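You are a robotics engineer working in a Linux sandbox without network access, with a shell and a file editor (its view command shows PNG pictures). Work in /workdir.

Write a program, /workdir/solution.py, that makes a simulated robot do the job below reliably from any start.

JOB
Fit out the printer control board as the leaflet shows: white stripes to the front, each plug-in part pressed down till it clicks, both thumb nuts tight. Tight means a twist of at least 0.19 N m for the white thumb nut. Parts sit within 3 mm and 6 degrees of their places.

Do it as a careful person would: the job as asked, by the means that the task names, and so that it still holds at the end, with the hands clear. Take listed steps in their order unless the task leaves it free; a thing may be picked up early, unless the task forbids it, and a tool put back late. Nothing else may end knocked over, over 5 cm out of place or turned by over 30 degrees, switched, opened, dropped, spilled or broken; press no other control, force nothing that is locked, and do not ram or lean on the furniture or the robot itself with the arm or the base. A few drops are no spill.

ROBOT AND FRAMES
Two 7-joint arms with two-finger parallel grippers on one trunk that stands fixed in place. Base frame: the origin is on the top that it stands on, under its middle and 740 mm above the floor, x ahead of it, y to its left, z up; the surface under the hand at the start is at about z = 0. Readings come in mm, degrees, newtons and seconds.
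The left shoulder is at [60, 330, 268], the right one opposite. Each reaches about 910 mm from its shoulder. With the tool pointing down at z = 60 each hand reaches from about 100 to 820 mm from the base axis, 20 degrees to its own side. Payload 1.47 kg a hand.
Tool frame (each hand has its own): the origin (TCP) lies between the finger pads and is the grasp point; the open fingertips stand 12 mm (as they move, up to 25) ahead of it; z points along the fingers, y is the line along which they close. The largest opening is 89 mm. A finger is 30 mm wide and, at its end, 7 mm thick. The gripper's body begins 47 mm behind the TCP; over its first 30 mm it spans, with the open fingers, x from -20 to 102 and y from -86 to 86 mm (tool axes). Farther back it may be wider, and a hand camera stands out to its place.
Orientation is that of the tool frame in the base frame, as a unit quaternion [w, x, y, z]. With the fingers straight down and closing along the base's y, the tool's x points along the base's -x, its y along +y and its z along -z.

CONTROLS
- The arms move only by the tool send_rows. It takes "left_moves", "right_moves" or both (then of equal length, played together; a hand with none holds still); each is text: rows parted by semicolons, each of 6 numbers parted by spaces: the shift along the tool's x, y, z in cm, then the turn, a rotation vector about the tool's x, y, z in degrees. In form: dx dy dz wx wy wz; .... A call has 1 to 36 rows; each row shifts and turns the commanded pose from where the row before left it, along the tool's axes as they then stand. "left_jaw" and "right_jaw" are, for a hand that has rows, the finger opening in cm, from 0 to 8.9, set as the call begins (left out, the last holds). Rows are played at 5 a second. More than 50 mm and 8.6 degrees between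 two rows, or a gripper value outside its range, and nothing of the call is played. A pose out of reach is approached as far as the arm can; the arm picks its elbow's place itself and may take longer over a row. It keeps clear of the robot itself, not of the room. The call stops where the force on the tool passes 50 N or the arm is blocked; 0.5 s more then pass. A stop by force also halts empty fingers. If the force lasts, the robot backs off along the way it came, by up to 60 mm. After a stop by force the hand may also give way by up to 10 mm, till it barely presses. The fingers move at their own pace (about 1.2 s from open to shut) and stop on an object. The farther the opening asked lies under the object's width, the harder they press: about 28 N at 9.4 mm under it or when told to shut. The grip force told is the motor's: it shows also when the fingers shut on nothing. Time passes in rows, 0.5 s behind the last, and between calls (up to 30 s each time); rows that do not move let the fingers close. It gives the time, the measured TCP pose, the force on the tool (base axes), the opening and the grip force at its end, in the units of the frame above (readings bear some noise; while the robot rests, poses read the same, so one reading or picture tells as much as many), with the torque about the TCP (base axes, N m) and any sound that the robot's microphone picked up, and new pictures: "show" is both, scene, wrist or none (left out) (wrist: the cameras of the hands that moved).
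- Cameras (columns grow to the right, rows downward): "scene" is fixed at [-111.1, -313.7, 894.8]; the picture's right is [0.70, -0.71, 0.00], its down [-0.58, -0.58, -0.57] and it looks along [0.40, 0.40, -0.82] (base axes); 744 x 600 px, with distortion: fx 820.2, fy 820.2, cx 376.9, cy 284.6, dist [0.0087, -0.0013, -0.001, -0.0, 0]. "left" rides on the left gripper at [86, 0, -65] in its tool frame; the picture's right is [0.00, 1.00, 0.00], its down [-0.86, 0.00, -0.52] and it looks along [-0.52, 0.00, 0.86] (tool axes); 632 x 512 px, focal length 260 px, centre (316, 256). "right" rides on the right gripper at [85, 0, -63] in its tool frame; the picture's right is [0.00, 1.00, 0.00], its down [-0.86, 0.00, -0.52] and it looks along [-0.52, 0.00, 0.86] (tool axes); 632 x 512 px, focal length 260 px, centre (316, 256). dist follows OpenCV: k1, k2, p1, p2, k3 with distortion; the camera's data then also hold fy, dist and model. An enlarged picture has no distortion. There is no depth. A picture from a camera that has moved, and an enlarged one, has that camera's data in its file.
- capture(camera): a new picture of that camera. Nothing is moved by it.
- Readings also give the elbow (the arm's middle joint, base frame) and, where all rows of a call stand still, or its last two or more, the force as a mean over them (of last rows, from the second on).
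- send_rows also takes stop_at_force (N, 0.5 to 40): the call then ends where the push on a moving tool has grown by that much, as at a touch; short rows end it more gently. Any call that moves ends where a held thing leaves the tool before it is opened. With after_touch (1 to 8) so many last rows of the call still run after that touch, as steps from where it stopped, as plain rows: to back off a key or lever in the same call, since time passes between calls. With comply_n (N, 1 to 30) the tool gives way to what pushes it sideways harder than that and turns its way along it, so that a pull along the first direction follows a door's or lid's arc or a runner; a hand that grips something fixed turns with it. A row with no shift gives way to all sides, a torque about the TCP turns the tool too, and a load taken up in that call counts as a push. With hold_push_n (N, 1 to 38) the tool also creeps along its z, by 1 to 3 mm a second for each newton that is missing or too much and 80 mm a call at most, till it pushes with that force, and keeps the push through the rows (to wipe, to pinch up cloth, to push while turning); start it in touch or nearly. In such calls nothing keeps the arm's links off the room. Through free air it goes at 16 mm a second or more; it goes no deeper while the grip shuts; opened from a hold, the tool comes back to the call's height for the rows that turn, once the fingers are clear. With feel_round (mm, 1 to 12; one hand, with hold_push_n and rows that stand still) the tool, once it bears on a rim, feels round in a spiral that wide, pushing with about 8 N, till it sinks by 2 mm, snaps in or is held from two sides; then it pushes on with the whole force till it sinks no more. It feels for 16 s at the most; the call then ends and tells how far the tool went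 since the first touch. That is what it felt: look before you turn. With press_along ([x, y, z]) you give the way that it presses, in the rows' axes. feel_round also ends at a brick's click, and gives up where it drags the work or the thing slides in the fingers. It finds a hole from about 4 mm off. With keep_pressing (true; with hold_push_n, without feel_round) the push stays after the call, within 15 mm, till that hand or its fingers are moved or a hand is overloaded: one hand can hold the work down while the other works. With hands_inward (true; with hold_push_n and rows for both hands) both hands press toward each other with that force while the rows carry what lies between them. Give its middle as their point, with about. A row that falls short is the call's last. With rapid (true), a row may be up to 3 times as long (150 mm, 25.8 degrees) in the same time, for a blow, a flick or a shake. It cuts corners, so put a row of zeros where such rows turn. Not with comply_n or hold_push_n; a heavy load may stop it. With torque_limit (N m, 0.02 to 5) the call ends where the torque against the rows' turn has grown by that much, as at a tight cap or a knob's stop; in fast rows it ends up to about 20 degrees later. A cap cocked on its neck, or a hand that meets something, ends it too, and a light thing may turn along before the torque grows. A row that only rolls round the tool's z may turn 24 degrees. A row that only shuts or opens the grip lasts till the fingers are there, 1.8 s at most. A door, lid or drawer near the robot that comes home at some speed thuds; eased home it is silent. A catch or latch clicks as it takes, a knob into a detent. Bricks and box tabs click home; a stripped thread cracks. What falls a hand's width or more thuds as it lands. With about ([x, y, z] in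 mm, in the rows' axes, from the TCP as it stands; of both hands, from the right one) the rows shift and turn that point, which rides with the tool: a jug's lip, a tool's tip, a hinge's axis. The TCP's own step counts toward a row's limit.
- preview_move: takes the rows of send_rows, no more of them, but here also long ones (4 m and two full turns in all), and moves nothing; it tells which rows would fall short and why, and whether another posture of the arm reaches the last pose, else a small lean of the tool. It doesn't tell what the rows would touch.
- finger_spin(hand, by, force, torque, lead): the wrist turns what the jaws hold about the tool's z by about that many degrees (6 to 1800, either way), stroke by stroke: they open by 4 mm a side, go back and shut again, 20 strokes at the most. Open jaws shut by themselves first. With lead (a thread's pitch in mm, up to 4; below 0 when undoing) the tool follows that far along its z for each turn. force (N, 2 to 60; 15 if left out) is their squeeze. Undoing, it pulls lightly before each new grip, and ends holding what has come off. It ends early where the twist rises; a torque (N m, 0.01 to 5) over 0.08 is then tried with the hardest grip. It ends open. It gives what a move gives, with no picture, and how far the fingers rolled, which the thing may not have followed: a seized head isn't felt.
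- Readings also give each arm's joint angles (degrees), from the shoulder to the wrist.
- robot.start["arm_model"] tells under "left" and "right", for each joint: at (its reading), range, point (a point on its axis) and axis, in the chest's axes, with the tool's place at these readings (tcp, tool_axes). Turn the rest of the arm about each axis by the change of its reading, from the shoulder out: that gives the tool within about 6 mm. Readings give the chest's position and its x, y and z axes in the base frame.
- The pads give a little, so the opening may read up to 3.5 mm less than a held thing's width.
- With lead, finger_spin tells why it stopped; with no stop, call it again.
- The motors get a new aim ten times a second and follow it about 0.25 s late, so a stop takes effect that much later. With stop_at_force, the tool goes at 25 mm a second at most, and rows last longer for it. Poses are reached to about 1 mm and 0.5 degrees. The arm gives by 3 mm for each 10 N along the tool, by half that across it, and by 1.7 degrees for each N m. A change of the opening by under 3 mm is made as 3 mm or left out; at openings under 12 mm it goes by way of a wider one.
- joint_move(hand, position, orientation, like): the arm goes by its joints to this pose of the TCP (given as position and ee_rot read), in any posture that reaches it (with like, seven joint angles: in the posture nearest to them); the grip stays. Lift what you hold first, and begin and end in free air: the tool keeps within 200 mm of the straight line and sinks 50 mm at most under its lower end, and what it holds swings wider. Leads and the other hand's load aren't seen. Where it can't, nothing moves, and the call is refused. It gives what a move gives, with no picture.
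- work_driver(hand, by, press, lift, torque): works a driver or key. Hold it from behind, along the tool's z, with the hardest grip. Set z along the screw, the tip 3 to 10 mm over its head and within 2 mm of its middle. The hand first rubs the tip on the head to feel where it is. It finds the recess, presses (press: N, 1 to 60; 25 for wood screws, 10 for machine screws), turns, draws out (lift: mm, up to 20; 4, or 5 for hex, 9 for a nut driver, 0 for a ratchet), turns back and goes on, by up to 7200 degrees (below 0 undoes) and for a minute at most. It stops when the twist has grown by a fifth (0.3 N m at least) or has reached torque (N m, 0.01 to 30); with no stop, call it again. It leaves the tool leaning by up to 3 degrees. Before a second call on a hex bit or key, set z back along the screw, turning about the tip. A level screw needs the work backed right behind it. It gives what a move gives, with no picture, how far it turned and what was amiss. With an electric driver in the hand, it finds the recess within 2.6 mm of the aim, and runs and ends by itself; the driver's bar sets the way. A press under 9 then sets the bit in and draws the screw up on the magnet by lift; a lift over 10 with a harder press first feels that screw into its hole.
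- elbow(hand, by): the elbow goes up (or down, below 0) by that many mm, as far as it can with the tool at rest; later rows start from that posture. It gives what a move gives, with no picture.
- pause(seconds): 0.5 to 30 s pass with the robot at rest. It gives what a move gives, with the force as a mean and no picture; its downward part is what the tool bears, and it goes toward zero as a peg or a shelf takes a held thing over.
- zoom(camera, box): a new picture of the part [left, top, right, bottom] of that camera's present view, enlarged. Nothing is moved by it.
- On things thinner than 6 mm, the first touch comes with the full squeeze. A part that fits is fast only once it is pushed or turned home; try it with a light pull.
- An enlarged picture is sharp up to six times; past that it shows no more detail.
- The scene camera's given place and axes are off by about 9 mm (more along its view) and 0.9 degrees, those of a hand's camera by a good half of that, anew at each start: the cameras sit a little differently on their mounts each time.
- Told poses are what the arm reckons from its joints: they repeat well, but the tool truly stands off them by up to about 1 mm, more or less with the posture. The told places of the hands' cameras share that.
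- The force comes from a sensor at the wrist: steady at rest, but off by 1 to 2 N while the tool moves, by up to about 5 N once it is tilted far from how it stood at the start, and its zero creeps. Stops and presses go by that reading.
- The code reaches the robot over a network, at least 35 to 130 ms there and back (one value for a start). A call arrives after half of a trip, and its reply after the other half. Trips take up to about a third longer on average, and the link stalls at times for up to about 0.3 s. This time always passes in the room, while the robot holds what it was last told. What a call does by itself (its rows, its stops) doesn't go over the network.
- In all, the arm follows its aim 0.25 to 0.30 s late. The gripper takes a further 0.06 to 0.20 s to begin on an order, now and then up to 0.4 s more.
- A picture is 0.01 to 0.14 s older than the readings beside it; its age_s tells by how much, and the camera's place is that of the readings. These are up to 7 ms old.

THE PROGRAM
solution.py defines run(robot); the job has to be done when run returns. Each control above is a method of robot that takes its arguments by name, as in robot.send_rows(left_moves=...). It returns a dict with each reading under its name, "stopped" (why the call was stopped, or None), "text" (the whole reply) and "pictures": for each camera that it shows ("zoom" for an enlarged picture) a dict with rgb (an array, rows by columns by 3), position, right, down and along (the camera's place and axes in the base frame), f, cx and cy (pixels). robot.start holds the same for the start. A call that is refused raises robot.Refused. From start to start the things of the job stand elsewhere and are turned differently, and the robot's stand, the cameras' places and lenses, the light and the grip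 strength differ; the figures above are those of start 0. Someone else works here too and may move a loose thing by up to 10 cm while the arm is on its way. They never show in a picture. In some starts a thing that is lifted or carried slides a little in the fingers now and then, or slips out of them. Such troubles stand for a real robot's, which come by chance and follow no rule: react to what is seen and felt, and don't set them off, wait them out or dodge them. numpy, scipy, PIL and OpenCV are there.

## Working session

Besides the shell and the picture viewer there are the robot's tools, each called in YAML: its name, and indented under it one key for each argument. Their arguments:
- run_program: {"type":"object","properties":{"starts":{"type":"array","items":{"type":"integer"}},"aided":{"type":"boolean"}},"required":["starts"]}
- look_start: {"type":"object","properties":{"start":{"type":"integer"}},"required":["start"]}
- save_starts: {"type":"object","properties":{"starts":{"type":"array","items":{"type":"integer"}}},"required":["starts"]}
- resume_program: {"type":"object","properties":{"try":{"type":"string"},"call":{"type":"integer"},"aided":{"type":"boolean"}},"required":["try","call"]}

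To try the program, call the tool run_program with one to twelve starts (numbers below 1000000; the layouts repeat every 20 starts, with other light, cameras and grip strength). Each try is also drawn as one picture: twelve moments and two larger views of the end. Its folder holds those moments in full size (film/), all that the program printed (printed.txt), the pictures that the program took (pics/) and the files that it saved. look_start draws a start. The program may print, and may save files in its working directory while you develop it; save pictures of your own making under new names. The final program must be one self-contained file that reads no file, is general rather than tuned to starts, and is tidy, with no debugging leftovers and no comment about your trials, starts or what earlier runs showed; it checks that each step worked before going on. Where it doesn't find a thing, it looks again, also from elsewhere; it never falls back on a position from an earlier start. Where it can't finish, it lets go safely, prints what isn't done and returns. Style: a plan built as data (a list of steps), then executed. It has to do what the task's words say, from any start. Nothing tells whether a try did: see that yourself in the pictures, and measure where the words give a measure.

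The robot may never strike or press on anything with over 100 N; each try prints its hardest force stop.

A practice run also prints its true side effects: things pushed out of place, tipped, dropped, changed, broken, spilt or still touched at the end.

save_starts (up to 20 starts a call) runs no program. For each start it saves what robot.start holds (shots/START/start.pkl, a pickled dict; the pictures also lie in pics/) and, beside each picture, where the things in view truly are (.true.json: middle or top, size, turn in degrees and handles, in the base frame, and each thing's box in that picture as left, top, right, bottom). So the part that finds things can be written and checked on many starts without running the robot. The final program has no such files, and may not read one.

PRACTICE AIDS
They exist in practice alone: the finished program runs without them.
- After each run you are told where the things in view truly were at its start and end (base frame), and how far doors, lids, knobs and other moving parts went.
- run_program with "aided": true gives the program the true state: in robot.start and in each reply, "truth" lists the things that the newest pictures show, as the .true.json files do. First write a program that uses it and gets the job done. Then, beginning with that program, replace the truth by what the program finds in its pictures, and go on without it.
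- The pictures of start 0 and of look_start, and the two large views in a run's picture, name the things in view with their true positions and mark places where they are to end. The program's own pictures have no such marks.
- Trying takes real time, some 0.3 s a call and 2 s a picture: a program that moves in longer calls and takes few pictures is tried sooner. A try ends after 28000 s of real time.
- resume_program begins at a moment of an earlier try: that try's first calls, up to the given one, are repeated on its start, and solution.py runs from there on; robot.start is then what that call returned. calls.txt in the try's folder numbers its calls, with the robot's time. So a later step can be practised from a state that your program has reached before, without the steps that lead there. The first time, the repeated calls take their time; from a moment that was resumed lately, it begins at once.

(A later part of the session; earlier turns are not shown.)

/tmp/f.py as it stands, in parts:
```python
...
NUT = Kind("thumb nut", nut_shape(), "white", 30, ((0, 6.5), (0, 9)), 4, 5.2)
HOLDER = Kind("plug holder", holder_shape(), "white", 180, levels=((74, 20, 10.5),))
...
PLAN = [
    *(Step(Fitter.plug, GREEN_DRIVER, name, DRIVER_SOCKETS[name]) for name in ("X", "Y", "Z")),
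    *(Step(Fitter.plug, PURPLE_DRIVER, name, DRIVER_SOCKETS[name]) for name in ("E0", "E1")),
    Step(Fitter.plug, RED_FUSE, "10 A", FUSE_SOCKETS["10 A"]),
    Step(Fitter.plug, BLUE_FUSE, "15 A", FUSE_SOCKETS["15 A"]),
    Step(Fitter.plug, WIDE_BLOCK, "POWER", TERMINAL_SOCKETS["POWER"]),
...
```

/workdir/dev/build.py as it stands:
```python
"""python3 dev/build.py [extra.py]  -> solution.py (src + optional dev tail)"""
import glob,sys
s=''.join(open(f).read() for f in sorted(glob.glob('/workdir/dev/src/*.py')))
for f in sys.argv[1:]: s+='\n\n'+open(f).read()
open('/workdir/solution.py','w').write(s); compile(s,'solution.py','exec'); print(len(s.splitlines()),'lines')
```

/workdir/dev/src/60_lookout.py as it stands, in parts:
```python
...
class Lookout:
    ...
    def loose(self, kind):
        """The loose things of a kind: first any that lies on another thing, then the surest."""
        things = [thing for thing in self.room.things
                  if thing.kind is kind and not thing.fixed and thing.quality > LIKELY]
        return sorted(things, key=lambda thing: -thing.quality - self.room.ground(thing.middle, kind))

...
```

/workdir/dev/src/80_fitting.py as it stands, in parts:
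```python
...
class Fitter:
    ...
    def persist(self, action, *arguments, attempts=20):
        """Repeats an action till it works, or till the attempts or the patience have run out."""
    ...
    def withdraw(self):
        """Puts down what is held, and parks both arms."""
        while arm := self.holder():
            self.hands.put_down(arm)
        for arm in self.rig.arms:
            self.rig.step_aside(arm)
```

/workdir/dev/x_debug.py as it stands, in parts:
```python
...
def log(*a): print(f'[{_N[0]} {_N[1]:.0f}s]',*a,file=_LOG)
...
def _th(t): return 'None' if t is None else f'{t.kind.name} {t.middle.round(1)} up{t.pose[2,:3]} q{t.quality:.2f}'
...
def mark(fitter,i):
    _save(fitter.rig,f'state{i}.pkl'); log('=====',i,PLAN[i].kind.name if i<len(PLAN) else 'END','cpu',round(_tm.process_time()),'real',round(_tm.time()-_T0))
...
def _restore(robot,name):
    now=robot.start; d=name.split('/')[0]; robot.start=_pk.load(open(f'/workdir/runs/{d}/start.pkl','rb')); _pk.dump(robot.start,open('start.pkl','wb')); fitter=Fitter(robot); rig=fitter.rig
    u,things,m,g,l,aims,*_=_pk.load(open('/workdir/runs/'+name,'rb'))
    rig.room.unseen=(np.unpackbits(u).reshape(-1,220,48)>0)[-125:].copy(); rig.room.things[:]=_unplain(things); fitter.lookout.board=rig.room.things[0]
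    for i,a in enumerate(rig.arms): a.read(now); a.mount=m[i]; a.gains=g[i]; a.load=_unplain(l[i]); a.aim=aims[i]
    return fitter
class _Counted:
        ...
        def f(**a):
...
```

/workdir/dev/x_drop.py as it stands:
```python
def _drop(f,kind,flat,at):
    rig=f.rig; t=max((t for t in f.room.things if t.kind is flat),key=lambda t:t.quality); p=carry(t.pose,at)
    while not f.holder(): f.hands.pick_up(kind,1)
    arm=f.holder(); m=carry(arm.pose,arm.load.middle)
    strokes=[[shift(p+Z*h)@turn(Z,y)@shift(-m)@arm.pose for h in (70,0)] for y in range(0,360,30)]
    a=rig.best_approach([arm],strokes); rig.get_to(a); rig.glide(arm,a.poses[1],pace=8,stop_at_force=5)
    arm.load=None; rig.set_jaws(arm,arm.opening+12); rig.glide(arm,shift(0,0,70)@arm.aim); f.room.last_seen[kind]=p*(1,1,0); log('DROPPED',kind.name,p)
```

```bash
cd /workdir; awk -F'[][ ]' '($2>=662 && $2<=700) || ($2>=1060 && $2<=1075)' runs/060_start47/log.txt | cut -c1-200; sed -n '/def slide/,/def put_down/p' dev/src/75_hands.py
```

```text
[662 795s]   rec 170 1 [375.  10.] -> red fuse [370.6  25.5  14.5] up[-0.  1. -0.] q0.68
[662 795s]   comb [374.78   9.58  12.  ] [370.63  25.45  14.53] 0.68 104
[663 795s]   rec 171 1 [395.  10.] -> red fuse [389.2  22.1  21.4] up[-1.  0. -0.] q0.05
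[665 795s]   rec 172 2 [340. 131.] -> red fuse [339.  131.1  18.4] up[-0.02  0.91 -0.42] q0.58
[665 795s]   rec 173 1 [340. 131.] -> red fuse [339.9 130.7  17. ] up[0.2  0.96 0.22] q0.74
[666 795s]   rec 174 1 [571.  -7.] -> plug holder [667.3  10.1   5.3] up[0. 0. 1.] q0.15
[667 795s]   rec 175 1 [379.  -9.] -> red fuse [377.5  -5.9  30.3] up[-1.    0.03  0.01] q0.43
[668 795s]   rec 176 1 [377. 166.] -> red fuse [366.8 155.8  23.3] up[ 0.07  0.99 -0.1 ] q0.27
[669 795s]   rec 177 1 [494.  23.] -> red fuse [481.8  36.4  24.3] up[-1.  0.  0.] q0.00
[670 795s]   rec 178 1 [486.  70.] -> red fuse [470.2  80.3  24.3] up[ 0. -0. -1.] q0.06
[671 795s]   rec 179 1 [495.  11.] -> red fuse [484.4  28.9  24.3] up[ 0. -0. -1.] q0.04
[675 904s]   rec 180 1 [266. 142.] -> blue fuse [264.9 142.    2.6] up[0. 1. 0.] q0.96
[676 904s]   rec 181 2 [340. 131.] -> red fuse [338.1 130.3  18.7] up[-0.03  0.9  -0.44] q0.81
[681 914s]   rec 182 2 [265. 142.] -> blue fuse [266.8 143.2   2.6] up[ 0.  1. -0.] q0.89
[682 914s]   rec 183 3 [338. 130.] -> red fuse [340.1 131.1  18.5] up[-0.01  0.9  -0.43] q0.71
[682 914s] slide left [340.08 131.07  18.49] [ 0.12 60.    0.  ] [ 0.35  0.35 -0.87] [0.61 0.61 0.5 ] False
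[687 948s]  on it [ 0.25 -0.39  0.23] [ 0.2 -0.2 -0.2]
[688 950s]     reply send_rows stopped in row 5 (left hand): the force on the tool changed by as much as was asked; the commanded pose now lies on the row's line, as far along as the tool got | stoppe
[697 960s]   rec 184 1 [542.  77.] -> plug holder [635.   90.    5.3] up[0. 0. 1.] q0.08
[698 960s]   rec 185 1 [487.  58.] -> red fuse [474.9  76.3  24.3] up[ 0. -0. -1.] q0.01
[1061 1450s]   rec 444 3 [265. 143.] -> blue fuse [266.7 142.4   2.6] up[-0.  1.  0.] q0.88
[1062 1450s]   rec 445 3 [341. 134.] -> red fuse [341.6 134.6  18.8] up[ 0.01  0.88 -0.47] q0.68
[1063 1450s]   rec 446 1 [370. 170.] -> red fuse [371.2 154.6  21.4] up[-1.  0.  0.] q0.11
[1063 1450s] slide left [341.64 134.55  18.8 ] [ 0.12 60.    0.  ] [ 0.35  0.35 -0.87] [-0.61 -0.61 -0.5 ] False
[1067 1490s]  on it [-0.4   0.13 -0.57] [ 0.3  0.1 -0.2]
[1068 1492s]     reply send_rows stopped in row 5 (left hand): the force on the tool changed by as much as was asked; the commanded pose now lies on the row's line, as far along as the tool got | stop
    def slide(self, thing, drags):
        """Drags the thing by its top, or pushes it from behind. False if there is no room for that."""
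        rig, approach, start = self.rig, self.plan_slide(thing, drags), thing.middle
        if not approach:
            return False
        arm, (_, tool, end) = approach.arm, approach.poses
        log("slide", arm.name, thing.middle, (end - tool)[:3, 3], tool[:3, 2], tool[:3, 0], drags)
        rig.get_to(approach, 0)
        rig.glide(arm, shift(0, 0, 12) @ tool, pace=12, stop_at_force=6)
        free, legs = arm.force, int(apart(tool, end)[0] // 20) + 1
        rig.glide(arm, shift(0, 0, -4 * drags) @ tool, pace=2, stop_at_force=4)
        for leg in [0 * Z] * 2 * drags + [(end - tool)[:3, 3] / legs] * legs:
            log(" on it", arm.pose[:3, 3] - tool[:3, 3], arm.force - free)
            sink = drags * (DRAG_FORCE - (arm.force - free)[2]) / 3.5
            astray = abs(arm.pose[2, 3] - tool[2, 3]) > (3.5 if drags else 1.5)
            goal = shift(leg - Z * sink) @ arm.aim
            if astray or rig.glide(arm, goal, pace=4, stop_at_force=15 if drags else 8)["stopped"]:
                break
        thing.pose, thing.shots = shift((arm.pose - tool)[:3, 3] * (1, 1, 0)) @ thing.pose, ()
        rig.glide(arm, shift(0, 0, 14) @ arm.aim, shift(0, 0, 14) @ arm.aim @ shift(0, 0, -HOVER), pace=12)
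        if not drags:
            self.room.forget(thing)
        for arm in itertools.islice(self.lookout.circle(thing.middle), 1):
            self.lookout.scan(arm, thing.middle, 150, lambda other: other is thing, thing.kind)
        if any(np.linalg.norm(other.middle - start) < 5 for other in self.lookout.loose(thing.kind)):
            raise Trouble(f"the {thing.kind.name} did not slide")
        return True

    def free_places(self, radius):
        """Places (cost, x, y) in front of the robot where a thing of this radius would lie well clear of all else."""
        places = np.array([(x, y, 12, 0) for x in range(170, 461, 25) for y in range(-300, 301, 25)], float)
        free = self.room.clearance(places, floor=-100) - radius
        costs = -self.handiness(places[:, None] + (0, 0, 80, 70)) - np.minimum(free, 45) / 8
        return sorted((cost, x, y) for cost, (x, y), gap in zip(costs, places[:, :2], free) if gap > 12)

    def put_down(self, arm):
```

```bash
cd /workdir; cat > dev/x_test.py <<'EOF'
def run(robot):
    try:
        robot=_Counted(robot,654); f=_restore(robot,'052_start47/state11.pkl')
        f.persist(_drop,f,NUT,HOLDER,(-10,0,24)); log('===== 90 ')
        step=PLAN[11]; f.persist(step.action,f,step.kind,2,step.place,attempts=6); mark(f,12); log([_th(t) for t in f.lookout.loose(NUT)])
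        step=PLAN[13]; f.persist(step.action,f,step.kind,1,step.place,attempts=6); mark(f,14); f.withdraw()
        print('ok')
    except Exception: log('CRASH',_tb.format_exc()[-700:]); print('stopped')
EOF
python3 dev/build.py dev/x_debug.py dev/x_drop.py dev/x_test.py
```

```text
2410 lines
```

resume_program:
  try: "052_start47"
  call: 654

```text
start 47: the program ran to its end; ended at 1739 s after 454 calls; force stops 0; side effects: none; picture: runs/061_start47/film.png
truly, at the start (base frame, mm): orange fan bridge middle [477.0, 38.0, 8.0], turned -81.0 degrees; green motor driver middle [466.0, 243.0, 7.0], turned -117.0 degrees; green motor driver middle [258.0, 262.0, 7.0], turned -47.0 degrees; green motor driver middle [329.0, 256.0, 7.0], turned 27.0 degrees; purple motor driver middle [248.0, 83.0, 7.0], turned -20.0 degrees; purple motor driver middle [458.0, 310.0, 7.0], turned -7.0 degrees; blue radio module middle [393.0, 305.0, 7.0], turned -139.0 degrees; red fuse middle [418.0, -225.0, 3.0], turned 70.0 degrees; blue fuse middle [266.0, 143.0, 3.0], turned -93.0 degrees; wide terminal block middle [472.0, -195.0, 6.0], turned -89.0 degrees; narrow terminal block middle [210.0, -90.0, 6.0], turned 31.0 degrees; white thumb nut middle [402.0, -57.0, 8.0], turned -136.0 degrees; white thumb nut middle [476.0, -108.0, 8.0], turned -129.0 degrees; white plug holder middle [290.0, -120.0, 5.0], turned -90.0 degrees; leaflet middle [634.0, 80.0, 133.0], turned -90.0 degrees; clogged drive shaft middle [305.0, -330.0, 39.0], turned -90.0 degrees
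truly, at the end (base frame, mm): orange fan bridge middle [375.0, 80.0, 54.0], turned -90.0 degrees; blue radio module middle [328.0, 20.0, 22.0], turned -92.0 degrees; red fuse middle [328.0, 143.0, 24.0], turned 90.0 degrees; blue fuse middle [328.0, 114.0, 24.0], turned 91.0 degrees; wide terminal block middle [328.0, 83.0, 25.0], turned -90.0 degrees; narrow terminal block middle [328.0, 56.0, 25.0], turned -90.0 degrees; white thumb nut middle [375.0, 170.0, 64.0], turned -105.0 degrees; white thumb nut middle [375.0, -10.0, 64.0], turned -75.0 degrees; teal filament spool middle [365.0, 435.0, 84.0], turned 0.0 degrees; black thumb nut middle [290.0, -438.0, 64.0], turned -90.0 degrees; small white gear middle [331.0, -500.0, 67.0], turned 0.0 degrees; big white gear middle [290.0, -500.0, 69.0], turned -90.0 degrees; green bearing cover middle [290.0, -500.0, 51.0], turned -90.0 degrees; clogged drive shaft middle [305.0, -330.0, 39.0], turned -90.0 degrees; ball bearing middle [324.0, 535.0, 15.0], turned -90.0 degrees; grey spool chock middle [365.0, 435.0, 11.0], turned -90.0 degrees
ok
```

```bash
cd /workdir; grep -v "  rec \|slid?\|felt\|reply\|above\|in? " runs/061_start47/log.txt | cut -c1-170 | head -60
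```

```text
[659 905s] pick right [  0.     0.    31.72  90.   155.88   0.  ] [27.  84.7] 6
[662 912s]  closed 25.8 [ 0.2 -0.2 -0.2] [ 0.31  0.02  0.44  0.05  0.1  -0.24]
[664 914s]   load 002 [ 0.16 -0.28  0.3   0.72  0.41 -0.  ] [ 0.46 -0.04 -0.01]   0.77
[668 922s] DROPPED thumb nut [ 290.33 -129.73   24.  ]
[668 922s] ===== 90 
[789 1182s] pick right [  0.     0.    31.72 127.28 127.28   0.  ] [27.  84.7] 6
[792 1194s]  closed 26.2 [ 0.6 -0.9 -0.5] [-0.31 -0.18  0.04  0.08  0.08  0.01]
[794 1196s]   load 066 [-0.   -0.15 -0.09 -0.05  0.   -0.  ] [-0.15 -0.1   0.03]   0.75
[804 1208s]   load 069 [-0.    0.27 -0.24  1.75 -0.   -0.  ] [ 0.    0.   -0.02] [0.14 1.11 0.11] [-0.07 -0.03  0.26] 0.61
[812 1231s]   load 072 [-0.   -0.21 -0.14 -0.24 -0.   -0.  ] [-0.    0.   -0.01] [0.12 0.8  0.2 ] [-0.16  0.4   0.12] 0.65
[820 1259s]   load 073 [0.   0.97 1.74 1.58 0.   0.  ] [0.   0.   0.04] [0.37 0.42 0.17] [-0.23  0.01  0.11] 0.65
[826 1266s]  pressed [-3.1 -4.4  6.4]
[827 1266s]  left at [ 0.07  0.93  0.09  0.26 -0.16 -0.03] [-0.3 -0.2  2. ]
[830 1269s]  in place 074 [ 0.11  0.38 -0.35  0.25 -0.29 -0.02] [(0.0, 0)]
[833 1274s]  in place 075 [-0.72  0.71 -0.47  0.21 -0.49  0.38] [(0.57, 64)]
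[833 1274s] ===== 12 thumb nut cpu 242 real 622
[833 1274s] ['thumb nut [354.3 197.6  13.9] up[0.42 0.88 0.21] q0.48']
[834 1279s] POSTURE [   9.1  -39.9    4.6   95.  -160.1  -90.9   67.7] [ 63.57 -67.33  -0.46 119.82 -13.    92.44 -73.62]
[1072 1686s]   comb [ 300.31 -143.74   10.5 ] [ 290.67 -129.4    17.92] 0.8 177
[1088 1709s] pick left [ -0.     0.    31.72 173.87  46.59   0.  ] [27.  84.7] 6
[1091 1720s]  closed 26.2 [-0.5  0.2  1.6] [-0.67  0.46  0.04  0.04 -0.11  0.25]
[1093 1722s]   load 216 [ 0.07  0.04 -0.12  0.29 -0.51 -0.  ] [-0.36  0.21  0.15]   0.68
[1097 1726s]   load 217 [-0.04 -0.02 -0.02 -0.13  0.23  0.  ] [-0.   0.   0.1]  [0.27 0.02 0.03] 0.69
[1103 1732s]  pressed [-2.7  3.2  8. ]
[1104 1732s]  left at [ 0.11  0.33 -0.26 -0.04 -0.12  0.02] [-2.   2.3  5.7]
[1107 1736s]  in place 218 [ 0.52 -0.06 -0.4  -0.1  -0.67  0.49] [(0.77, 327)]
[1107 1736s] ===== 14 thumb nut cpu 540 real 1182
```

```bash
cd /workdir; python3 dev/final.py; cp solution.py dev/final_v2.py; diff dev/final_v1.py solution.py; md5sum solution.py
```

```text
unused local tighten _count
2287 lines; 0 over 120; []
1533a1534,1546
>     def comb(self, kind):
>         """Studies a grid of points on the flat things of the kind's own colour, and yields the arm after each pass."""
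>         for flat in [thing for thing in self.room.flat_things() if thing.kind.colours == kind.colours]:
>             *half_sides, level = flat.kind.levels[-1]
>             grid = list(itertools.product(*(np.arange(10 - half, half, 20) for half in half_sides), [level]))
>             for arm in self.circle(flat.middle):
>                 overview = self.overview(arm)
>                 for point in carry(flat.pose, grid):
>                     thing = self.study(overview, [kind], point)
>                     if thing and thing.quality > SURE:
>                         self.room.note(thing)
>                 yield arm
> 
1545c1558
<         looks = itertools.chain(*map(self.circle, places), self.tour((-40, -60)), self.tour((50, 110)))
---
>         looks = itertools.chain(*map(self.circle, places), self.tour((-40, -60)), self.tour((50, 110)), self.comb(kind))
2226c2239
<             except Exception:  # besides Trouble: a refused call, or a misleading picture that upsets the numerics
---
>             except Exception as trouble:  # also a refused call, or a misleading picture that upsets the numerics
2230a2244
>                 print(f"Trying again, since {trouble}.")
b8aa5b4ce7a9cd931ebd2b78359d91b7  solution.py
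```

run_program:
  starts: [65,66,67,68,69,70]

```text
start 65: the program ran to its end; ended at 1896 s after 918 calls; force stops 0; side effects: none; picture: runs/062_start65/film.png
truly, at the start (base frame, mm): orange fan bridge middle [475.0, -3.0, 8.0], turned -87.0 degrees; green motor driver middle [329.0, 262.0, 7.0], turned -124.0 degrees; green motor driver middle [238.0, 156.0, 7.0], turned 44.0 degrees; green motor driver middle [287.0, 21.0, 8.0], turned -37.0 degrees; purple motor driver middle [212.0, -10.0, 7.0], turned 69.0 degrees; purple motor driver middle [325.0, 158.0, 7.0], turned 68.0 degrees; blue radio module middle [428.0, 146.0, 7.0], turned 137.0 degrees; red fuse middle [355.0, -261.0, 3.0], turned -128.0 degrees; blue fuse middle [445.0, -261.0, 3.0], turned -68.0 degrees; wide terminal block middle [191.0, 39.0, 6.0], turned 153.0 degrees; narrow terminal block middle [419.0, -42.0, 6.0], turned -94.0 degrees; white thumb nut middle [269.0, -74.0, 8.0], turned -104.0 degrees; white thumb nut middle [395.0, -180.0, 8.0], turned 72.0 degrees; teal filament spool middle [365.0, 335.0, 84.0], turned 0.0 degrees; white plug holder middle [290.0, -220.0, 5.0], turned -90.0 degrees; leaflet middle [622.0, -13.0, 133.0], turned -88.0 degrees
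truly, at the end (base frame, mm): orange fan bridge middle [375.0, -21.0, 54.0], turned -90.0 degrees; green motor driver middle [375.0, 8.0, 27.0], turned -90.0 degrees; green motor driver middle [375.0, -20.0, 27.0], turned -90.0 degrees; purple motor driver middle [375.0, -48.0, 27.0], turned -90.0 degrees; purple motor driver middle [375.0, -76.0, 27.0], turned -90.0 degrees; blue radio module middle [328.0, -80.0, 22.0], turned -90.0 degrees; red fuse middle [328.0, 43.0, 24.0], turned 91.0 degrees; blue fuse middle [328.0, 14.0, 24.0], turned 90.0 degrees; wide terminal block middle [328.0, -17.0, 25.0], turned -90.0 degrees; narrow terminal block middle [328.0, -44.0, 25.0], turned -90.0 degrees; white thumb nut middle [375.0, -110.0, 58.0], turned -129.0 degrees; white thumb nut middle [375.0, 70.0, 58.0], turned 79.0 degrees; teal filament spool middle [365.0, 335.0, 84.0], turned 0.0 degrees; black thumb nut middle [290.0, -538.0, 64.0], turned -90.0 degrees; small white gear middle [331.0, -600.0, 67.0], turned 0.0 degrees; big white gear middle [290.0, -600.0, 69.0], turned -90.0 degrees
Trying again, since the green driver does not lie where and as it did.
Trying again, since the green driver has slid in the fingers.
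Trying again, since the narrow terminal block lies askew in the fingers.
The board is fitted out.

start 66: the program ran to its end; ended at 1646 s after 854 calls; force stops 0; side effects: none; picture: runs/062_start66/film.png
truly, at the start (base frame, mm): orange fan bridge middle [439.0, 4.0, 8.0], turned -88.0 degrees; green motor driver middle [217.0, 0.0, 7.0], turned -58.0 degrees; green motor driver middle [226.0, -125.0, 7.0], turned -125.0 degrees; green motor driver middle [143.0, 216.0, 7.0], turned -16.0 degrees; purple motor driver middle [291.0, 114.0, 7.0], turned -136.0 degrees; purple motor driver middle [227.0, 91.0, 7.0], turned 58.0 degrees; blue radio module middle [402.0, 213.0, 7.0], turned 18.0 degrees; red fuse middle [362.0, -237.0, 3.0], turned 40.0 degrees; blue fuse middle [339.0, 103.0, 4.0], turned -100.0 degrees; wide terminal block middle [283.0, -12.0, 6.0], turned -134.0 degrees; narrow terminal block middle [428.0, -209.0, 6.0], turned 87.0 degrees; white thumb nut middle [376.0, -136.0, 8.0], turned -100.0 degrees; white thumb nut middle [438.0, -156.0, 8.0], turned 150.0 degrees; teal filament spool middle [365.0, 335.0, 84.0], turned 0.0 degrees; white plug holder middle [290.0, -220.0, 5.0], turned -90.0 degrees; leaflet middle [634.0, -20.0, 133.0], turned -90.0 degrees
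truly, at the end (base frame, mm): orange fan bridge middle [375.0, -21.0, 54.0], turned -90.0 degrees; green motor driver middle [375.0, 8.0, 27.0], turned -90.0 degrees; green motor driver middle [375.0, 36.0, 27.0], turned -90.0 degrees; green motor driver middle [375.0, -20.0, 27.0], turned -90.0 degrees; purple motor driver middle [375.0, -76.0, 27.0], turned -90.0 degrees; purple motor driver middle [375.0, -48.0, 27.0], turned -90.0 degrees; blue radio module middle [328.0, -80.0, 22.0], turned -90.0 degrees; red fuse middle [328.0, 43.0, 24.0], turned 90.0 degrees; blue fuse middle [328.0, 14.0, 24.0], turned 90.0 degrees; wide terminal block middle [328.0, -17.0, 25.0], turned -90.0 degrees; narrow terminal block middle [328.0, -44.0, 25.0], turned -90.0 degrees; white thumb nut middle [375.0, -110.0, 58.0], turned 83.0 degrees; white thumb nut middle [375.0, 70.0, 58.0], turned 141.0 degrees; teal filament spool middle [365.0, 335.0, 84.0], turned 0.0 degrees; black thumb nut middle [290.0, -538.0, 64.0], turned -90.0 degrees; small white gear middle [331.0, -600.0, 67.0], turned 0.0 degrees
The board is fitted out.

start 67: the program ran to its end; ended at 1330 s after 723 calls; force stops 0; side effects: none; picture: runs/062_start67/film.png
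truly, at the start (base frame, mm): orange fan bridge middle [477.0, 38.0, 8.0], turned -81.0 degrees; green motor driver middle [466.0, 243.0, 7.0], turned -117.0 degrees; green motor driver middle [257.0, 262.0, 7.0], turned -47.0 degrees; green motor driver middle [328.0, 257.0, 7.0], turned 27.0 degrees; purple motor driver middle [248.0, 83.0, 7.0], turned -20.0 degrees; purple motor driver middle [458.0, 310.0, 7.0], turned -7.0 degrees; blue radio module middle [393.0, 305.0, 7.0], turned -139.0 degrees; red fuse middle [418.0, -225.0, 3.0], turned 70.0 degrees; blue fuse middle [266.0, 143.0, 3.0], turned -93.0 degrees; wide terminal block middle [472.0, -195.0, 6.0], turned -89.0 degrees; narrow terminal block middle [210.0, -89.0, 6.0], turned 31.0 degrees; white thumb nut middle [403.0, -57.0, 8.0], turned -136.0 degrees; white thumb nut middle [476.0, -108.0, 8.0], turned -129.0 degrees; white plug holder middle [290.0, -120.0, 5.0], turned -90.0 degrees; teal filament spool middle [365.0, 435.0, 84.0], turned 0.0 degrees; clogged drive shaft middle [305.0, -330.0, 39.0], turned -90.0 degrees
truly, at the end (base frame, mm): orange fan bridge middle [375.0, 80.0, 54.0], turned -90.0 degrees; green motor driver middle [375.0, 80.0, 27.0], turned -90.0 degrees; green motor driver middle [375.0, 108.0, 27.0], turned -90.0 degrees; green motor driver middle [375.0, 136.0, 27.0], turned -90.0 degrees; purple motor driver middle [375.0, 52.0, 27.0], turned -90.0 degrees; purple motor driver middle [375.0, 24.0, 27.0], turned -90.0 degrees; blue radio module middle [328.0, 20.0, 22.0], turned -91.0 degrees; red fuse middle [328.0, 143.0, 24.0], turned 90.0 degrees; blue fuse middle [328.0, 114.0, 24.0], turned 90.0 degrees; wide terminal block middle [328.0, 83.0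, 25.0], turned -90.0 degrees; narrow terminal block middle [328.0, 56.0, 25.0], turned -90.0 degrees; white thumb nut middle [375.0, -10.0, 58.0], turned -157.0 degrees; white thumb nut middle [375.0, 170.0, 58.0], turned -130.0 degrees; teal filament spool middle [365.0, 435.0, 84.0], turned 0.0 degrees; black thumb nut middle [290.0, -438.0, 64.0], turned -90.0 degrees; small white gear middle [331.0, -500.0, 67.0], turned 0.0 degrees
The board is fitted out.

start 68: the program ran to its end; ended at 1555 s after 814 calls; force stops 0; side effects: none; picture: runs/062_start68/film.png
truly, at the start (base frame, mm): orange fan bridge middle [389.0, -32.0, 8.0], turned -93.0 degrees; green motor driver middle [427.0, 298.0, 7.0], turned -86.0 degrees; green motor driver middle [133.0, 192.0, 7.0], turned 68.0 degrees; green motor driver middle [388.0, 170.0, 7.0], turned 3.0 degrees; purple motor driver middle [138.0, 248.0, 7.0], turned -154.0 degrees; purple motor driver middle [167.0, 109.0, 7.0], turned -167.0 degrees; blue radio module middle [247.0, 166.0, 7.0], turned -166.0 degrees; blue fuse middle [365.0, -230.0, 3.0], turned -169.0 degrees; wide terminal block middle [27.0, -92.0, 6.0], turned -142.0 degrees; narrow terminal block middle [175.0, -15.0, 6.0], turned -63.0 degrees; white thumb nut middle [317.0, -123.0, 8.0], turned 105.0 degrees; white thumb nut middle [300.0, -222.0, 8.0], turned 28.0 degrees; leaflet middle [584.0, 30.0, 133.0], turned -90.0 degrees; white plug holder middle [240.0, -170.0, 5.0], turned -90.0 degrees; teal filament spool middle [315.0, 385.0, 84.0], turned 0.0 degrees; clogged drive shaft middle [255.0, -380.0, 39.0], turned -90.0 degrees
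truly, at the end (base frame, mm): orange fan bridge middle [325.0, 31.0, 54.0], turned -90.0 degrees; green motor driver middle [325.0, 86.0, 27.0], turned -90.0 degrees; green motor driver middle [325.0, 30.0, 27.0], turned -90.0 degrees; green motor driver middle [325.0, 58.0, 27.0], turned -90.0 degrees; purple motor driver middle [325.0, -26.0, 27.0], turned -90.0 degrees; purple motor driver middle [325.0, 2.0, 27.0], turned -90.0 degrees; blue radio module middle [278.0, -30.0, 22.0], turned -90.0 degrees; red fuse middle [278.0, 93.0, 24.0], turned 90.0 degrees; blue fuse middle [278.0, 64.0, 24.0], turned 90.0 degrees; wide terminal block middle [278.0, 33.0, 25.0], turned -90.0 degrees; narrow terminal block middle [278.0, 6.0, 25.0], turned -90.0 degrees; white thumb nut middle [325.0, -60.0, 58.0], turned 81.0 degrees; white thumb nut middle [325.0, 120.0, 58.0], turned 21.0 degrees; teal filament spool middle [315.0, 385.0, 84.0], turned 0.0 degrees; black thumb nut middle [240.0, -488.0, 64.0], turned -90.0 degrees; small white gear middle [281.0, -550.0, 67.0], turned 0.0 degrees
Trying again, since the right arm's moves were refused.
Trying again, since the left arm finds no free way.
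The board is fitted out.

start 69: the program ran to its end; ended at 1417 s after 744 calls; force stops 0; side effects: none; picture: runs/062_start69/film.png
truly, at the start (base frame, mm): orange fan bridge middle [263.0, 83.0, 8.0], turned 58.0 degrees; green motor driver middle [395.0, 158.0, 7.0], turned -166.0 degrees; green motor driver middle [466.0, 11.0, 7.0], turned 12.0 degrees; green motor driver middle [369.0, 248.0, 7.0], turned 122.0 degrees; purple motor driver middle [457.0, 78.0, 7.0], turned 33.0 degrees; purple motor driver middle [453.0, -125.0, 7.0], turned -132.0 degrees; blue radio module middle [534.0, 229.0, 7.0], turned 4.0 degrees; red fuse middle [388.0, -325.0, 3.0], turned 71.0 degrees; blue fuse middle [490.0, -212.0, 3.0], turned -176.0 degrees; wide terminal block middle [200.0, -50.0, 6.0], turned -82.0 degrees; narrow terminal block middle [492.0, -57.0, 6.0], turned 130.0 degrees; white thumb nut middle [369.0, -196.0, 8.0], turned -78.0 degrees; white thumb nut middle [429.0, -220.0, 8.0], turned -55.0 degrees; teal filament spool middle [365.0, 335.0, 84.0], turned 0.0 degrees; white plug holder middle [290.0, -220.0, 5.0], turned -90.0 degrees; grey spool chock middle [365.0, 335.0, 11.0], turned -90.0 degrees
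truly, at the end (base frame, mm): orange fan bridge middle [374.0, -20.0, 54.0], turned 90.0 degrees; green motor driver middle [375.0, 8.0, 27.0], turned -90.0 degrees; green motor driver middle [375.0, 36.0, 27.0], turned -90.0 degrees; green motor driver middle [375.0, -20.0, 27.0], turned -90.0 degrees; purple motor driver middle [375.0, -48.0, 27.0], turned -90.0 degrees; blue radio module middle [328.0, -80.0, 23.0], turned -90.0 degrees; red fuse middle [328.0, 43.0, 24.0], turned 90.0 degrees; blue fuse middle [328.0, 14.0, 24.0], turned 90.0 degrees; wide terminal block middle [328.0, -17.0, 25.0], turned -90.0 degrees; narrow terminal block middle [328.0, -44.0, 25.0], turned -90.0 degrees; white thumb nut middle [375.0, -110.0, 58.0], turned -97.0 degrees; white thumb nut middle [375.0, 70.0, 58.0], turned -40.0 degrees; teal filament spool middle [365.0, 335.0, 84.0], turned 0.0 degrees; black thumb nut middle [290.0, -538.0, 64.0], turned -90.0 degrees; small white gear middle [331.0, -600.0, 67.0], turned 0.0 degrees; big white gear middle [290.0, -600.0, 69.0], turned -90.0 degrees
Trying again, since the green driver has slid in the fingers.
The board is fitted out.

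start 70: the program ran to its end; ended at 1581 s after 805 calls; force stops 0; side effects: none; picture: runs/062_start70/film.png
truly, at the start (base frame, mm): orange fan bridge middle [467.0, 9.0, 8.0], turned -79.0 degrees; green motor driver middle [257.0, 114.0, 7.0], turned -116.0 degrees; green motor driver middle [211.0, -46.0, 7.0], turned -174.0 degrees; green motor driver middle [195.0, 209.0, 7.0], turned 175.0 degrees; purple motor driver middle [489.0, 240.0, 7.0], turned -148.0 degrees; purple motor driver middle [297.0, 164.0, 7.0], turned -92.0 degrees; blue radio module middle [419.0, 173.0, 7.0], turned 108.0 degrees; red fuse middle [251.0, -17.0, 3.0], turned -89.0 degrees; blue fuse middle [425.0, -300.0, 3.0], turned 34.0 degrees; wide terminal block middle [132.0, -211.0, 6.0], turned -169.0 degrees; narrow terminal block middle [262.0, 18.0, 6.0], turned 165.0 degrees; white thumb nut middle [450.0, -156.0, 8.0], turned -67.0 degrees; white thumb nut middle [381.0, -156.0, 8.0], turned -99.0 degrees; teal filament spool middle [365.0, 385.0, 84.0], turned 0.0 degrees; white plug holder middle [290.0, -170.0, 5.0], turned -90.0 degrees; leaflet middle [634.0, 30.0, 133.0], turned -90.0 degrees
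truly, at the end (base frame, mm): orange fan bridge middle [375.0, 30.0, 54.0], turned -90.0 degrees; green motor driver middle [375.0, 86.0, 27.0], turned -90.0 degrees; green motor driver middle [375.0, 30.0, 27.0], turned -90.0 degrees; purple motor driver middle [375.0, 2.0, 27.0], turned -90.0 degrees; purple motor driver middle [375.0, -26.0, 27.0], turned -90.0 degrees; blue radio module middle [328.0, -30.0, 22.0], turned -91.0 degrees; red fuse middle [328.0, 93.0, 24.0], turned 90.0 degrees; blue fuse middle [328.0, 64.0, 24.0], turned 90.0 degrees; wide terminal block middle [328.0, 33.0, 25.0], turned -90.0 degrees; narrow terminal block middle [328.0, 6.0, 25.0], turned -90.0 degrees; white thumb nut middle [375.0, -60.0, 58.0], turned -67.0 degrees; white thumb nut middle [375.0, 120.0, 58.0], turned -130.0 degrees; teal filament spool middle [365.0, 385.0, 84.0], turned 0.0 degrees; black thumb nut middle [290.0, -488.0, 64.0], turned -90.0 degrees; small white gear middle [331.0, -550.0, 67.0], turned 0.0 degrees; big white gear middle [290.0, -550.0, 69.0], turned -90.0 degrees
Trying again, since the green driver has slid in the fingers.
Trying again, since the green driver has slid in the fingers.
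Trying again, since the fingers did not get a proper hold of the purple driver.
Trying again, since the fan bridge has slid in the fingers.
The board is fitted out.
```

run_program:
  starts: [71,72,73,74,75,76]

```text
start 71: the program ran to its end; ended at 2303 s after 1228 calls; force stops 0; side effects: none; picture: runs/063_start71/film.png
truly, at the start (base frame, mm): orange fan bridge middle [425.0, 30.0, 8.0], turned -90.0 degrees; green motor driver middle [373.0, 187.0, 7.0], turned 55.0 degrees; green motor driver middle [177.0, -50.0, 7.0], turned 155.0 degrees; green motor driver middle [328.0, 264.0, 7.0], turned 36.0 degrees; purple motor driver middle [124.0, 98.0, 7.0], turned 77.0 degrees; purple motor driver middle [440.0, -109.0, 7.0], turned 62.0 degrees; blue radio module middle [302.0, 190.0, 7.0], turned -110.0 degrees; red fuse middle [171.0, -127.0, 3.0], turned 37.0 degrees; blue fuse middle [228.0, -14.0, 3.0], turned -172.0 degrees; wide terminal block middle [164.0, -240.0, 6.0], turned -20.0 degrees; narrow terminal block middle [218.0, -296.0, 6.0], turned 124.0 degrees; white thumb nut middle [348.0, -131.0, 8.0], turned 77.0 degrees; white thumb nut middle [420.0, -191.0, 8.0], turned 130.0 degrees; teal filament spool middle [315.0, 385.0, 84.0], turned 0.0 degrees; leaflet middle [580.0, 48.0, 133.0], turned -89.0 degrees; white plug holder middle [240.0, -170.0, 5.0], turned -90.0 degrees
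truly, at the end (base frame, mm): orange fan bridge middle [325.0, 30.0, 54.0], turned -90.0 degrees; blue radio module middle [278.0, -30.0, 22.0], turned -90.0 degrees; red fuse middle [278.0, 93.0, 24.0], turned 90.0 degrees; blue fuse middle [278.0, 64.0, 24.0], turned 90.0 degrees; wide terminal block middle [278.0, 33.0, 25.0], turned -90.0 degrees; narrow terminal block middle [278.0, 6.0, 25.0], turned -90.0 degrees; white thumb nut middle [325.0, -60.0, 58.0], turned 56.0 degrees; white thumb nut middle [325.0, 120.0, 58.0], turned 139.0 degrees; teal filament spool middle [315.0, 385.0, 84.0], turned 0.0 degrees; black thumb nut middle [240.0, -488.0, 64.0], turned -90.0 degrees; small white gear middle [281.0, -550.0, 67.0], turned 0.0 degrees; big white gear middle [240.0, -550.0, 69.0], turned -90.0 degrees; green bearing cover middle [240.0, -550.0, 51.0], turned -90.0 degrees; new drive shaft middle [240.0, -550.0, 50.0], turned -90.0 degrees; clogged drive shaft middle [255.0, -380.0, 39.0], turned -90.0 degrees; leaflet middle [534.0, -550.0, 133.0], turned -90.0 degrees
Trying again, since the green driver has slid in the fingers.
Trying again, since the blue fuse has slid in the fingers.
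Trying again, since the fan bridge slipped out of the fingers.
Trying again, since the fan bridge does not lie where and as it did.
Trying again, since the fan bridge does not lie where and as it did.
Trying again, since the fan bridge does not lie where and as it did.
Trying again, since the fan bridge does not lie where and as it did.
Trying again, since the fan bridge does not lie where and as it did.
Trying again, since the fan bridge does not lie where and as it did.
Trying again, since the fan bridge does not lie where and as it did.
Trying again, since the fan bridge does not lie where and as it did.
Trying again, since the fan bridge does not lie where and as it did.
Trying again, since the fan bridge does not lie where and as it did.
Trying again, since the fan bridge does not lie where and as it did.
Trying again, since the fan bridge does not lie where and as it did.
Trying again, since the fan bridge does not lie where and as it did.
Trying again, since the fan bridge does not lie where and as it did.
Trying again, since the fan bridge lies askew in the fingers.
The board is fitted out.

start 72: the program ran to its end; ended at 1460 s after 789 calls; force stops 0; side effects: none; picture: runs/063_start72/film.png
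truly, at the start (base frame, mm): orange fan bridge middle [419.0, -145.0, 8.0], turned 85.0 degrees; green motor driver middle [109.0, 96.0, 7.0], turned -169.0 degrees; green motor driver middle [308.0, 229.0, 7.0], turned 41.0 degrees; green motor driver middle [431.0, 0.0, 7.0], turned 170.0 degrees; purple motor driver middle [161.0, 151.0, 7.0], turned 145.0 degrees; purple motor driver middle [286.0, 280.0, 7.0], turned -2.0 degrees; blue radio module middle [205.0, 10.0, 7.0], turned -112.0 degrees; red fuse middle [168.0, -166.0, 3.0], turned 114.0 degrees; blue fuse middle [163.0, 99.0, 3.0], turned -46.0 degrees; wide terminal block middle [347.0, -311.0, 6.0], turned 89.0 degrees; narrow terminal block middle [131.0, 10.0, 6.0], turned -103.0 degrees; white thumb nut middle [235.0, -50.0, 8.0], turned -149.0 degrees; white thumb nut middle [341.0, -211.0, 8.0], turned -80.0 degrees; clogged drive shaft middle [255.0, -380.0, 39.0], turned -90.0 degrees; black thumb nut middle [240.0, -488.0, 64.0], turned -90.0 degrees; orange shaft holder middle [255.0, -380.0, 8.0], turned -90.0 degrees
truly, at the end (base frame, mm): orange fan bridge middle [325.0, 29.0, 54.0], turned 90.0 degrees; green motor driver middle [325.0, 86.0, 27.0], turned -90.0 degrees; purple motor driver middle [325.0, 2.0, 27.0], turned -90.0 degrees; purple motor driver middle [325.0, -26.0, 27.0], turned -90.0 degrees; blue radio module middle [278.0, -30.0, 22.0], turned -90.0 degrees; red fuse middle [278.0, 93.0, 24.0], turned 90.0 degrees; blue fuse middle [278.0, 64.0, 24.0], turned 89.0 degrees; wide terminal block middle [278.0, 33.0, 25.0], turned -90.0 degrees; narrow terminal block middle [278.0, 6.0, 25.0], turned -90.0 degrees; white thumb nut middle [325.0, -60.0, 58.0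], turned 172.0 degrees; white thumb nut middle [325.0, 120.0, 58.0], turned -101.0 degrees; teal filament spool middle [315.0, 385.0, 84.0], turned 0.0 degrees; black thumb nut middle [240.0, -488.0, 64.0], turned -90.0 degrees; small white gear middle [281.0, -550.0, 67.0], turned 0.0 degrees; big white gear middle [240.0, -550.0, 69.0], turned -90.0 degrees; green bearing cover middle [240.0, -550.0, 51.0], turned -90.0 degrees
The board is fitted out.

start 73: the program ran to its end; ended at 2214 s after 1150 calls; force stops 0; side effects: none; picture: runs/063_start73/film.png
truly, at the start (base frame, mm): orange fan bridge middle [435.0, -27.0, 8.0], turned -90.0 degrees; green motor driver middle [235.0, -36.0, 7.0], turned 55.0 degrees; green motor driver middle [438.0, 173.0, 7.0], turned -20.0 degrees; green motor driver middle [279.0, 139.0, 7.0], turned 85.0 degrees; purple motor driver middle [234.0, -80.0, 7.0], turned -12.0 degrees; purple motor driver middle [177.0, -59.0, 7.0], turned -85.0 degrees; blue radio module middle [345.0, 230.0, 7.0], turned -103.0 degrees; red fuse middle [388.0, -214.0, 3.0], turned -99.0 degrees; blue fuse middle [122.0, 45.0, 3.0], turned 161.0 degrees; wide terminal block middle [432.0, -211.0, 6.0], turned 124.0 degrees; narrow terminal block middle [368.0, -35.0, 6.0], turned -109.0 degrees; white thumb nut middle [322.0, -175.0, 8.0], turned -164.0 degrees; white thumb nut middle [397.0, -292.0, 8.0], turned -139.0 degrees; leaflet middle [571.0, -25.0, 133.0], turned -90.0 degrees; teal filament spool middle [315.0, 335.0, 84.0], turned 0.0 degrees; white plug holder middle [240.0, -220.0, 5.0], turned -90.0 degrees
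truly, at the end (base frame, mm): orange fan bridge middle [325.0, -20.0, 54.0], turned -90.0 degrees; green motor driver middle [325.0, -20.0, 27.0], turned -90.0 degrees; blue radio module middle [278.0, -80.0, 23.0], turned -90.0 degrees; red fuse middle [278.0, 43.0, 24.0], turned 90.0 degrees; blue fuse middle [278.0, 15.0, 24.0], turned 90.0 degrees; wide terminal block middle [278.0, -17.0, 25.0], turned -90.0 degrees; narrow terminal block middle [278.0, -44.0, 25.0], turned -90.0 degrees; white thumb nut middle [325.0, -110.0, 58.0], turned 171.0 degrees; white thumb nut middle [325.0, 70.0, 58.0], turned -132.0 degrees; teal filament spool middle [315.0, 335.0, 84.0], turned 0.0 degrees; black thumb nut middle [240.0, -538.0, 64.0], turned -90.0 degrees; small white gear middle [281.0, -600.0, 67.0], turned 0.0 degrees; clogged drive shaft middle [255.0, -430.0, 39.0], turned -90.0 degrees; big white gear middle [240.0, -600.0, 69.0], turned -90.0 degrees; ball bearing middle [316.0, 435.0, 15.0], turned -90.0 degrees; ball bearing middle [358.0, 435.0, 15.0], turned -90.0 degrees
Trying again, since the green driver has slid in the fingers.
Trying again, since the fingers did not get a proper hold of the green driver.
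Trying again, since the green driver has slid in the fingers.
Trying again, since the left arm's moves were refused.
Trying again, since the left arm's moves were refused.
Trying again, since the fingers did not get a proper hold of the radio module.
Trying again, since the radio module does not lie where and as it did.
Trying again, since the fan bridge did not slide.
Trying again, since the fingers did not get a proper hold of the fan bridge.
The board is fitted out.

start 74: the program ran to its end; ended at 945 s after 605 calls; force stops 0; side effects: none; picture: runs/063_start74/film.png
truly, at the start (base frame, mm): orange fan bridge middle [445.0, 212.0, 8.0], turned 92.0 degrees; green motor driver middle [502.0, 273.0, 7.0], turned 39.0 degrees; green motor driver middle [285.0, 184.0, 7.0], turned 88.0 degrees; green motor driver middle [449.0, -49.0, 7.0], turned -157.0 degrees; purple motor driver middle [228.0, 20.0, 7.0], turned 136.0 degrees; purple motor driver middle [245.0, 359.0, 7.0], turned -55.0 degrees; blue radio module middle [368.0, 266.0, 7.0], turned -53.0 degrees; red fuse middle [231.0, -186.0, 3.0], turned 38.0 degrees; blue fuse middle [347.0, -209.0, 3.0], turned 44.0 degrees; wide terminal block middle [221.0, 125.0, 6.0], turned 44.0 degrees; narrow terminal block middle [386.0, -59.0, 6.0], turned 151.0 degrees; white thumb nut middle [470.0, 21.0, 8.0], turned -101.0 degrees; white thumb nut middle [406.0, -179.0, 8.0], turned -62.0 degrees; teal filament spool middle [365.0, 435.0, 84.0], turned 0.0 degrees; grey spool chock middle [365.0, 435.0, 11.0], turned -90.0 degrees; ball bearing middle [324.0, 535.0, 15.0], turned -90.0 degrees
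truly, at the end (base frame, mm): orange fan bridge middle [445.0, 212.0, 8.0], turned 92.0 degrees; green motor driver middle [375.0, 80.0, 27.0], turned -90.0 degrees; green motor driver middle [375.0, 108.0, 27.0], turned -90.0 degrees; green motor driver middle [375.0, 136.0, 27.0], turned -90.0 degrees; purple motor driver middle [375.0, 52.0, 27.0], turned -90.0 degrees; purple motor driver middle [375.0, 24.0, 27.0], turned -90.0 degrees; blue radio module middle [368.0, 266.0, 7.0], turned -53.0 degrees; red fuse middle [328.0, 143.0, 24.0], turned 91.0 degrees; blue fuse middle [328.0, 114.0, 24.0], turned 90.0 degrees; wide terminal block middle [195.0, 151.0, 12.0], turned 45.0 degrees; narrow terminal block middle [386.0, -59.0, 6.0], turned 151.0 degrees; white thumb nut middle [470.0, 21.0, 8.0], turned -101.0 degrees; white thumb nut middle [406.0, -179.0, 8.0], turned -62.0 degrees; teal filament spool middle [365.0, 435.0, 84.0], turned 0.0 degrees; black thumb nut middle [290.0, -438.0, 64.0], turned -90.0 degrees; small white gear middle [331.0, -500.0, 67.0], turned 0.0 degrees
Trying again, since the green driver has slid in the fingers.
Trying again, since the wide terminal block slipped out of the fingers.
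Trying again, since the hands find no place to meet.
Trying again, since the hands find no place to meet.
Trying again, since the hands find no place to meet.
Trying again, since the hands find no place to meet.
Trying again, since the hands find no place to meet.
Trying again, since the hands find no place to meet.
Trying again, since the hands find no place to meet.
Trying again, since the hands find no place to meet.
Trying again, since the hands find no place to meet.
Trying again, since the hands find no place to meet.
Trying again, since the hands find no place to meet.
Trying again, since the hands find no place to meet.
Trying again, since the hands find no place to meet.
Trying again, since the hands find no place to meet.
Trying again, since the hands find no place to meet.
Trying again, since the hands find no place to meet.
Trying again, since the hands find no place to meet.
Trying again, since the hands find no place to meet.
Stopped: the hands find no place to meet.
Not done: plug wide terminal block (POWER); plug narrow terminal block (BED); plug radio module (front right); lay fan bridge (both studs); lay thumb nut (left stud); tighten thumb nut (left stud); lay thumb nut (right stud); tighten thumb nut (right stud).

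start 75: the program ran to its end; ended at 1634 s after 843 calls; force stops 0; side effects: none; picture: runs/063_start75/film.png
truly, at the start (base frame, mm): orange fan bridge middle [375.0, -20.0, 8.0], turned -90.0 degrees; green motor driver middle [180.0, 75.0, 7.0], turned 70.0 degrees; green motor driver middle [7.0, 90.0, 7.0], turned 122.0 degrees; green motor driver middle [319.0, 109.0, 7.0], turned -95.0 degrees; purple motor driver middle [323.0, 179.0, 7.0], turned 104.0 degrees; purple motor driver middle [315.0, 254.0, 7.0], turned 57.0 degrees; blue radio module middle [378.0, 245.0, 7.0], turned 168.0 degrees; red fuse middle [267.0, -190.0, 3.0], turned -15.0 degrees; blue fuse middle [137.0, -135.0, 3.0], turned -3.0 degrees; wide terminal block middle [395.0, -170.0, 6.0], turned -48.0 degrees; narrow terminal block middle [262.0, -290.0, 6.0], turned -69.0 degrees; white thumb nut middle [324.0, -157.0, 8.0], turned -82.0 degrees; white thumb nut middle [313.0, -240.0, 8.0], turned -105.0 degrees; leaflet middle [534.0, -20.0, 133.0], turned -90.0 degrees; teal filament spool middle [265.0, 335.0, 84.0], turned 0.0 degrees; white plug holder middle [190.0, -220.0, 5.0], turned -90.0 degrees
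truly, at the end (base frame, mm): orange fan bridge middle [275.0, -20.0, 54.0], turned -90.0 degrees; purple motor driver middle [275.0, -48.0, 27.0], turned -90.0 degrees; blue radio module middle [228.0, -80.0, 22.0], turned -90.0 degrees; red fuse middle [228.0, 43.0, 24.0], turned -90.0 degrees; blue fuse middle [228.0, 14.0, 24.0], turned -90.0 degrees; wide terminal block middle [228.0, -17.0, 25.0], turned -90.0 degrees; narrow terminal block middle [228.0, -44.0, 25.0], turned -90.0 degrees; white thumb nut middle [275.0, -110.0, 58.0], turned -99.0 degrees; white thumb nut middle [275.0, 70.0, 58.0], turned -130.0 degrees; teal filament spool middle [265.0, 335.0, 84.0], turned 0.0 degrees; black thumb nut middle [190.0, -538.0, 64.0], turned -90.0 degrees; small white gear middle [231.0, -600.0, 67.0], turned 0.0 degrees; leaflet middle [484.0, -600.0, 133.0], turned -90.0 degrees; clogged drive shaft middle [205.0, -430.0, 39.0], turned -90.0 degrees; big white gear middle [190.0, -600.0, 69.0], turned -90.0 degrees; leaflet middle [534.0, 580.0, 133.0], turned -90.0 degrees
Trying again, since the right arm's moves were refused.
Trying again, since the purple driver lies otherwise in the fingers than it seemed.
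The board is fitted out.

start 76: the program ran to its end; ended at 1650 s after 919 calls; force stops 0; side effects: none; picture: runs/063_start76/film.png
truly, at the start (base frame, mm): orange fan bridge middle [445.0, -11.0, 8.0], turned -94.0 degrees; green motor driver middle [235.0, 47.0, 7.0], turned 29.0 degrees; green motor driver middle [186.0, 184.0, 7.0], turned -113.0 degrees; green motor driver middle [495.0, 121.0, 7.0], turned 151.0 degrees; purple motor driver middle [265.0, 254.0, 7.0], turned 51.0 degrees; purple motor driver middle [240.0, 100.0, 7.0], turned 79.0 degrees; blue radio module middle [206.0, 342.0, 7.0], turned -168.0 degrees; red fuse middle [252.0, -270.0, 3.0], turned -168.0 degrees; blue fuse middle [280.0, -58.0, 3.0], turned 94.0 degrees; wide terminal block middle [177.0, -152.0, 6.0], turned 39.0 degrees; narrow terminal block middle [342.0, -195.0, 6.0], turned -109.0 degrees; white thumb nut middle [367.0, -126.0, 8.0], turned -28.0 degrees; white thumb nut middle [421.0, -208.0, 8.0], turned -86.0 degrees; teal filament spool middle [365.0, 385.0, 84.0], turned 0.0 degrees; grey spool chock middle [365.0, 385.0, 11.0], turned -90.0 degrees; white plug holder middle [290.0, -170.0, 5.0], turned -90.0 degrees
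truly, at the end (base frame, mm): orange fan bridge middle [375.0, 30.0, 54.0], turned -90.0 degrees; green motor driver middle [375.0, 86.0, 27.0], turned -90.0 degrees; green motor driver middle [375.0, 58.0, 27.0], turned -90.0 degrees; green motor driver middle [375.0, 30.0, 27.0], turned -90.0 degrees; purple motor driver middle [375.0, 2.0, 27.0], turned -90.0 degrees; purple motor driver middle [375.0, -26.0, 27.0], turned -90.0 degrees; blue radio module middle [328.0, -30.0, 22.0], turned -91.0 degrees; red fuse middle [328.0, 93.0, 24.0], turned 90.0 degrees; blue fuse middle [328.0, 64.0, 24.0], turned 90.0 degrees; wide terminal block middle [328.0, 33.0, 25.0], turned -90.0 degrees; narrow terminal block middle [328.0, 6.0, 25.0], turned -90.0 degrees; white thumb nut middle [375.0, -60.0, 58.0], turned -38.0 degrees; white thumb nut middle [375.0, 120.0, 58.0], turned -68.0 degrees; teal filament spool middle [365.0, 385.0, 84.0], turned 0.0 degrees; black thumb nut middle [290.0, -488.0, 64.0], turned -90.0 degrees; small white gear middle [331.0, -550.0, 67.0], turned 0.0 degrees
Trying again, since the green driver has slid in the fingers.
Trying again, since the green driver has slid in the fingers.
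Trying again, since the purple driver does not lie where and as it did.
Trying again, since the purple driver slipped out of the fingers.
Trying again, since the purple driver has slid in the fingers.
Trying again, since the red fuse slipped out of the fingers.
Trying again, since the red fuse has slid in the fingers.
Trying again, since the left arm finds no free way.
The board is fitted out.
```

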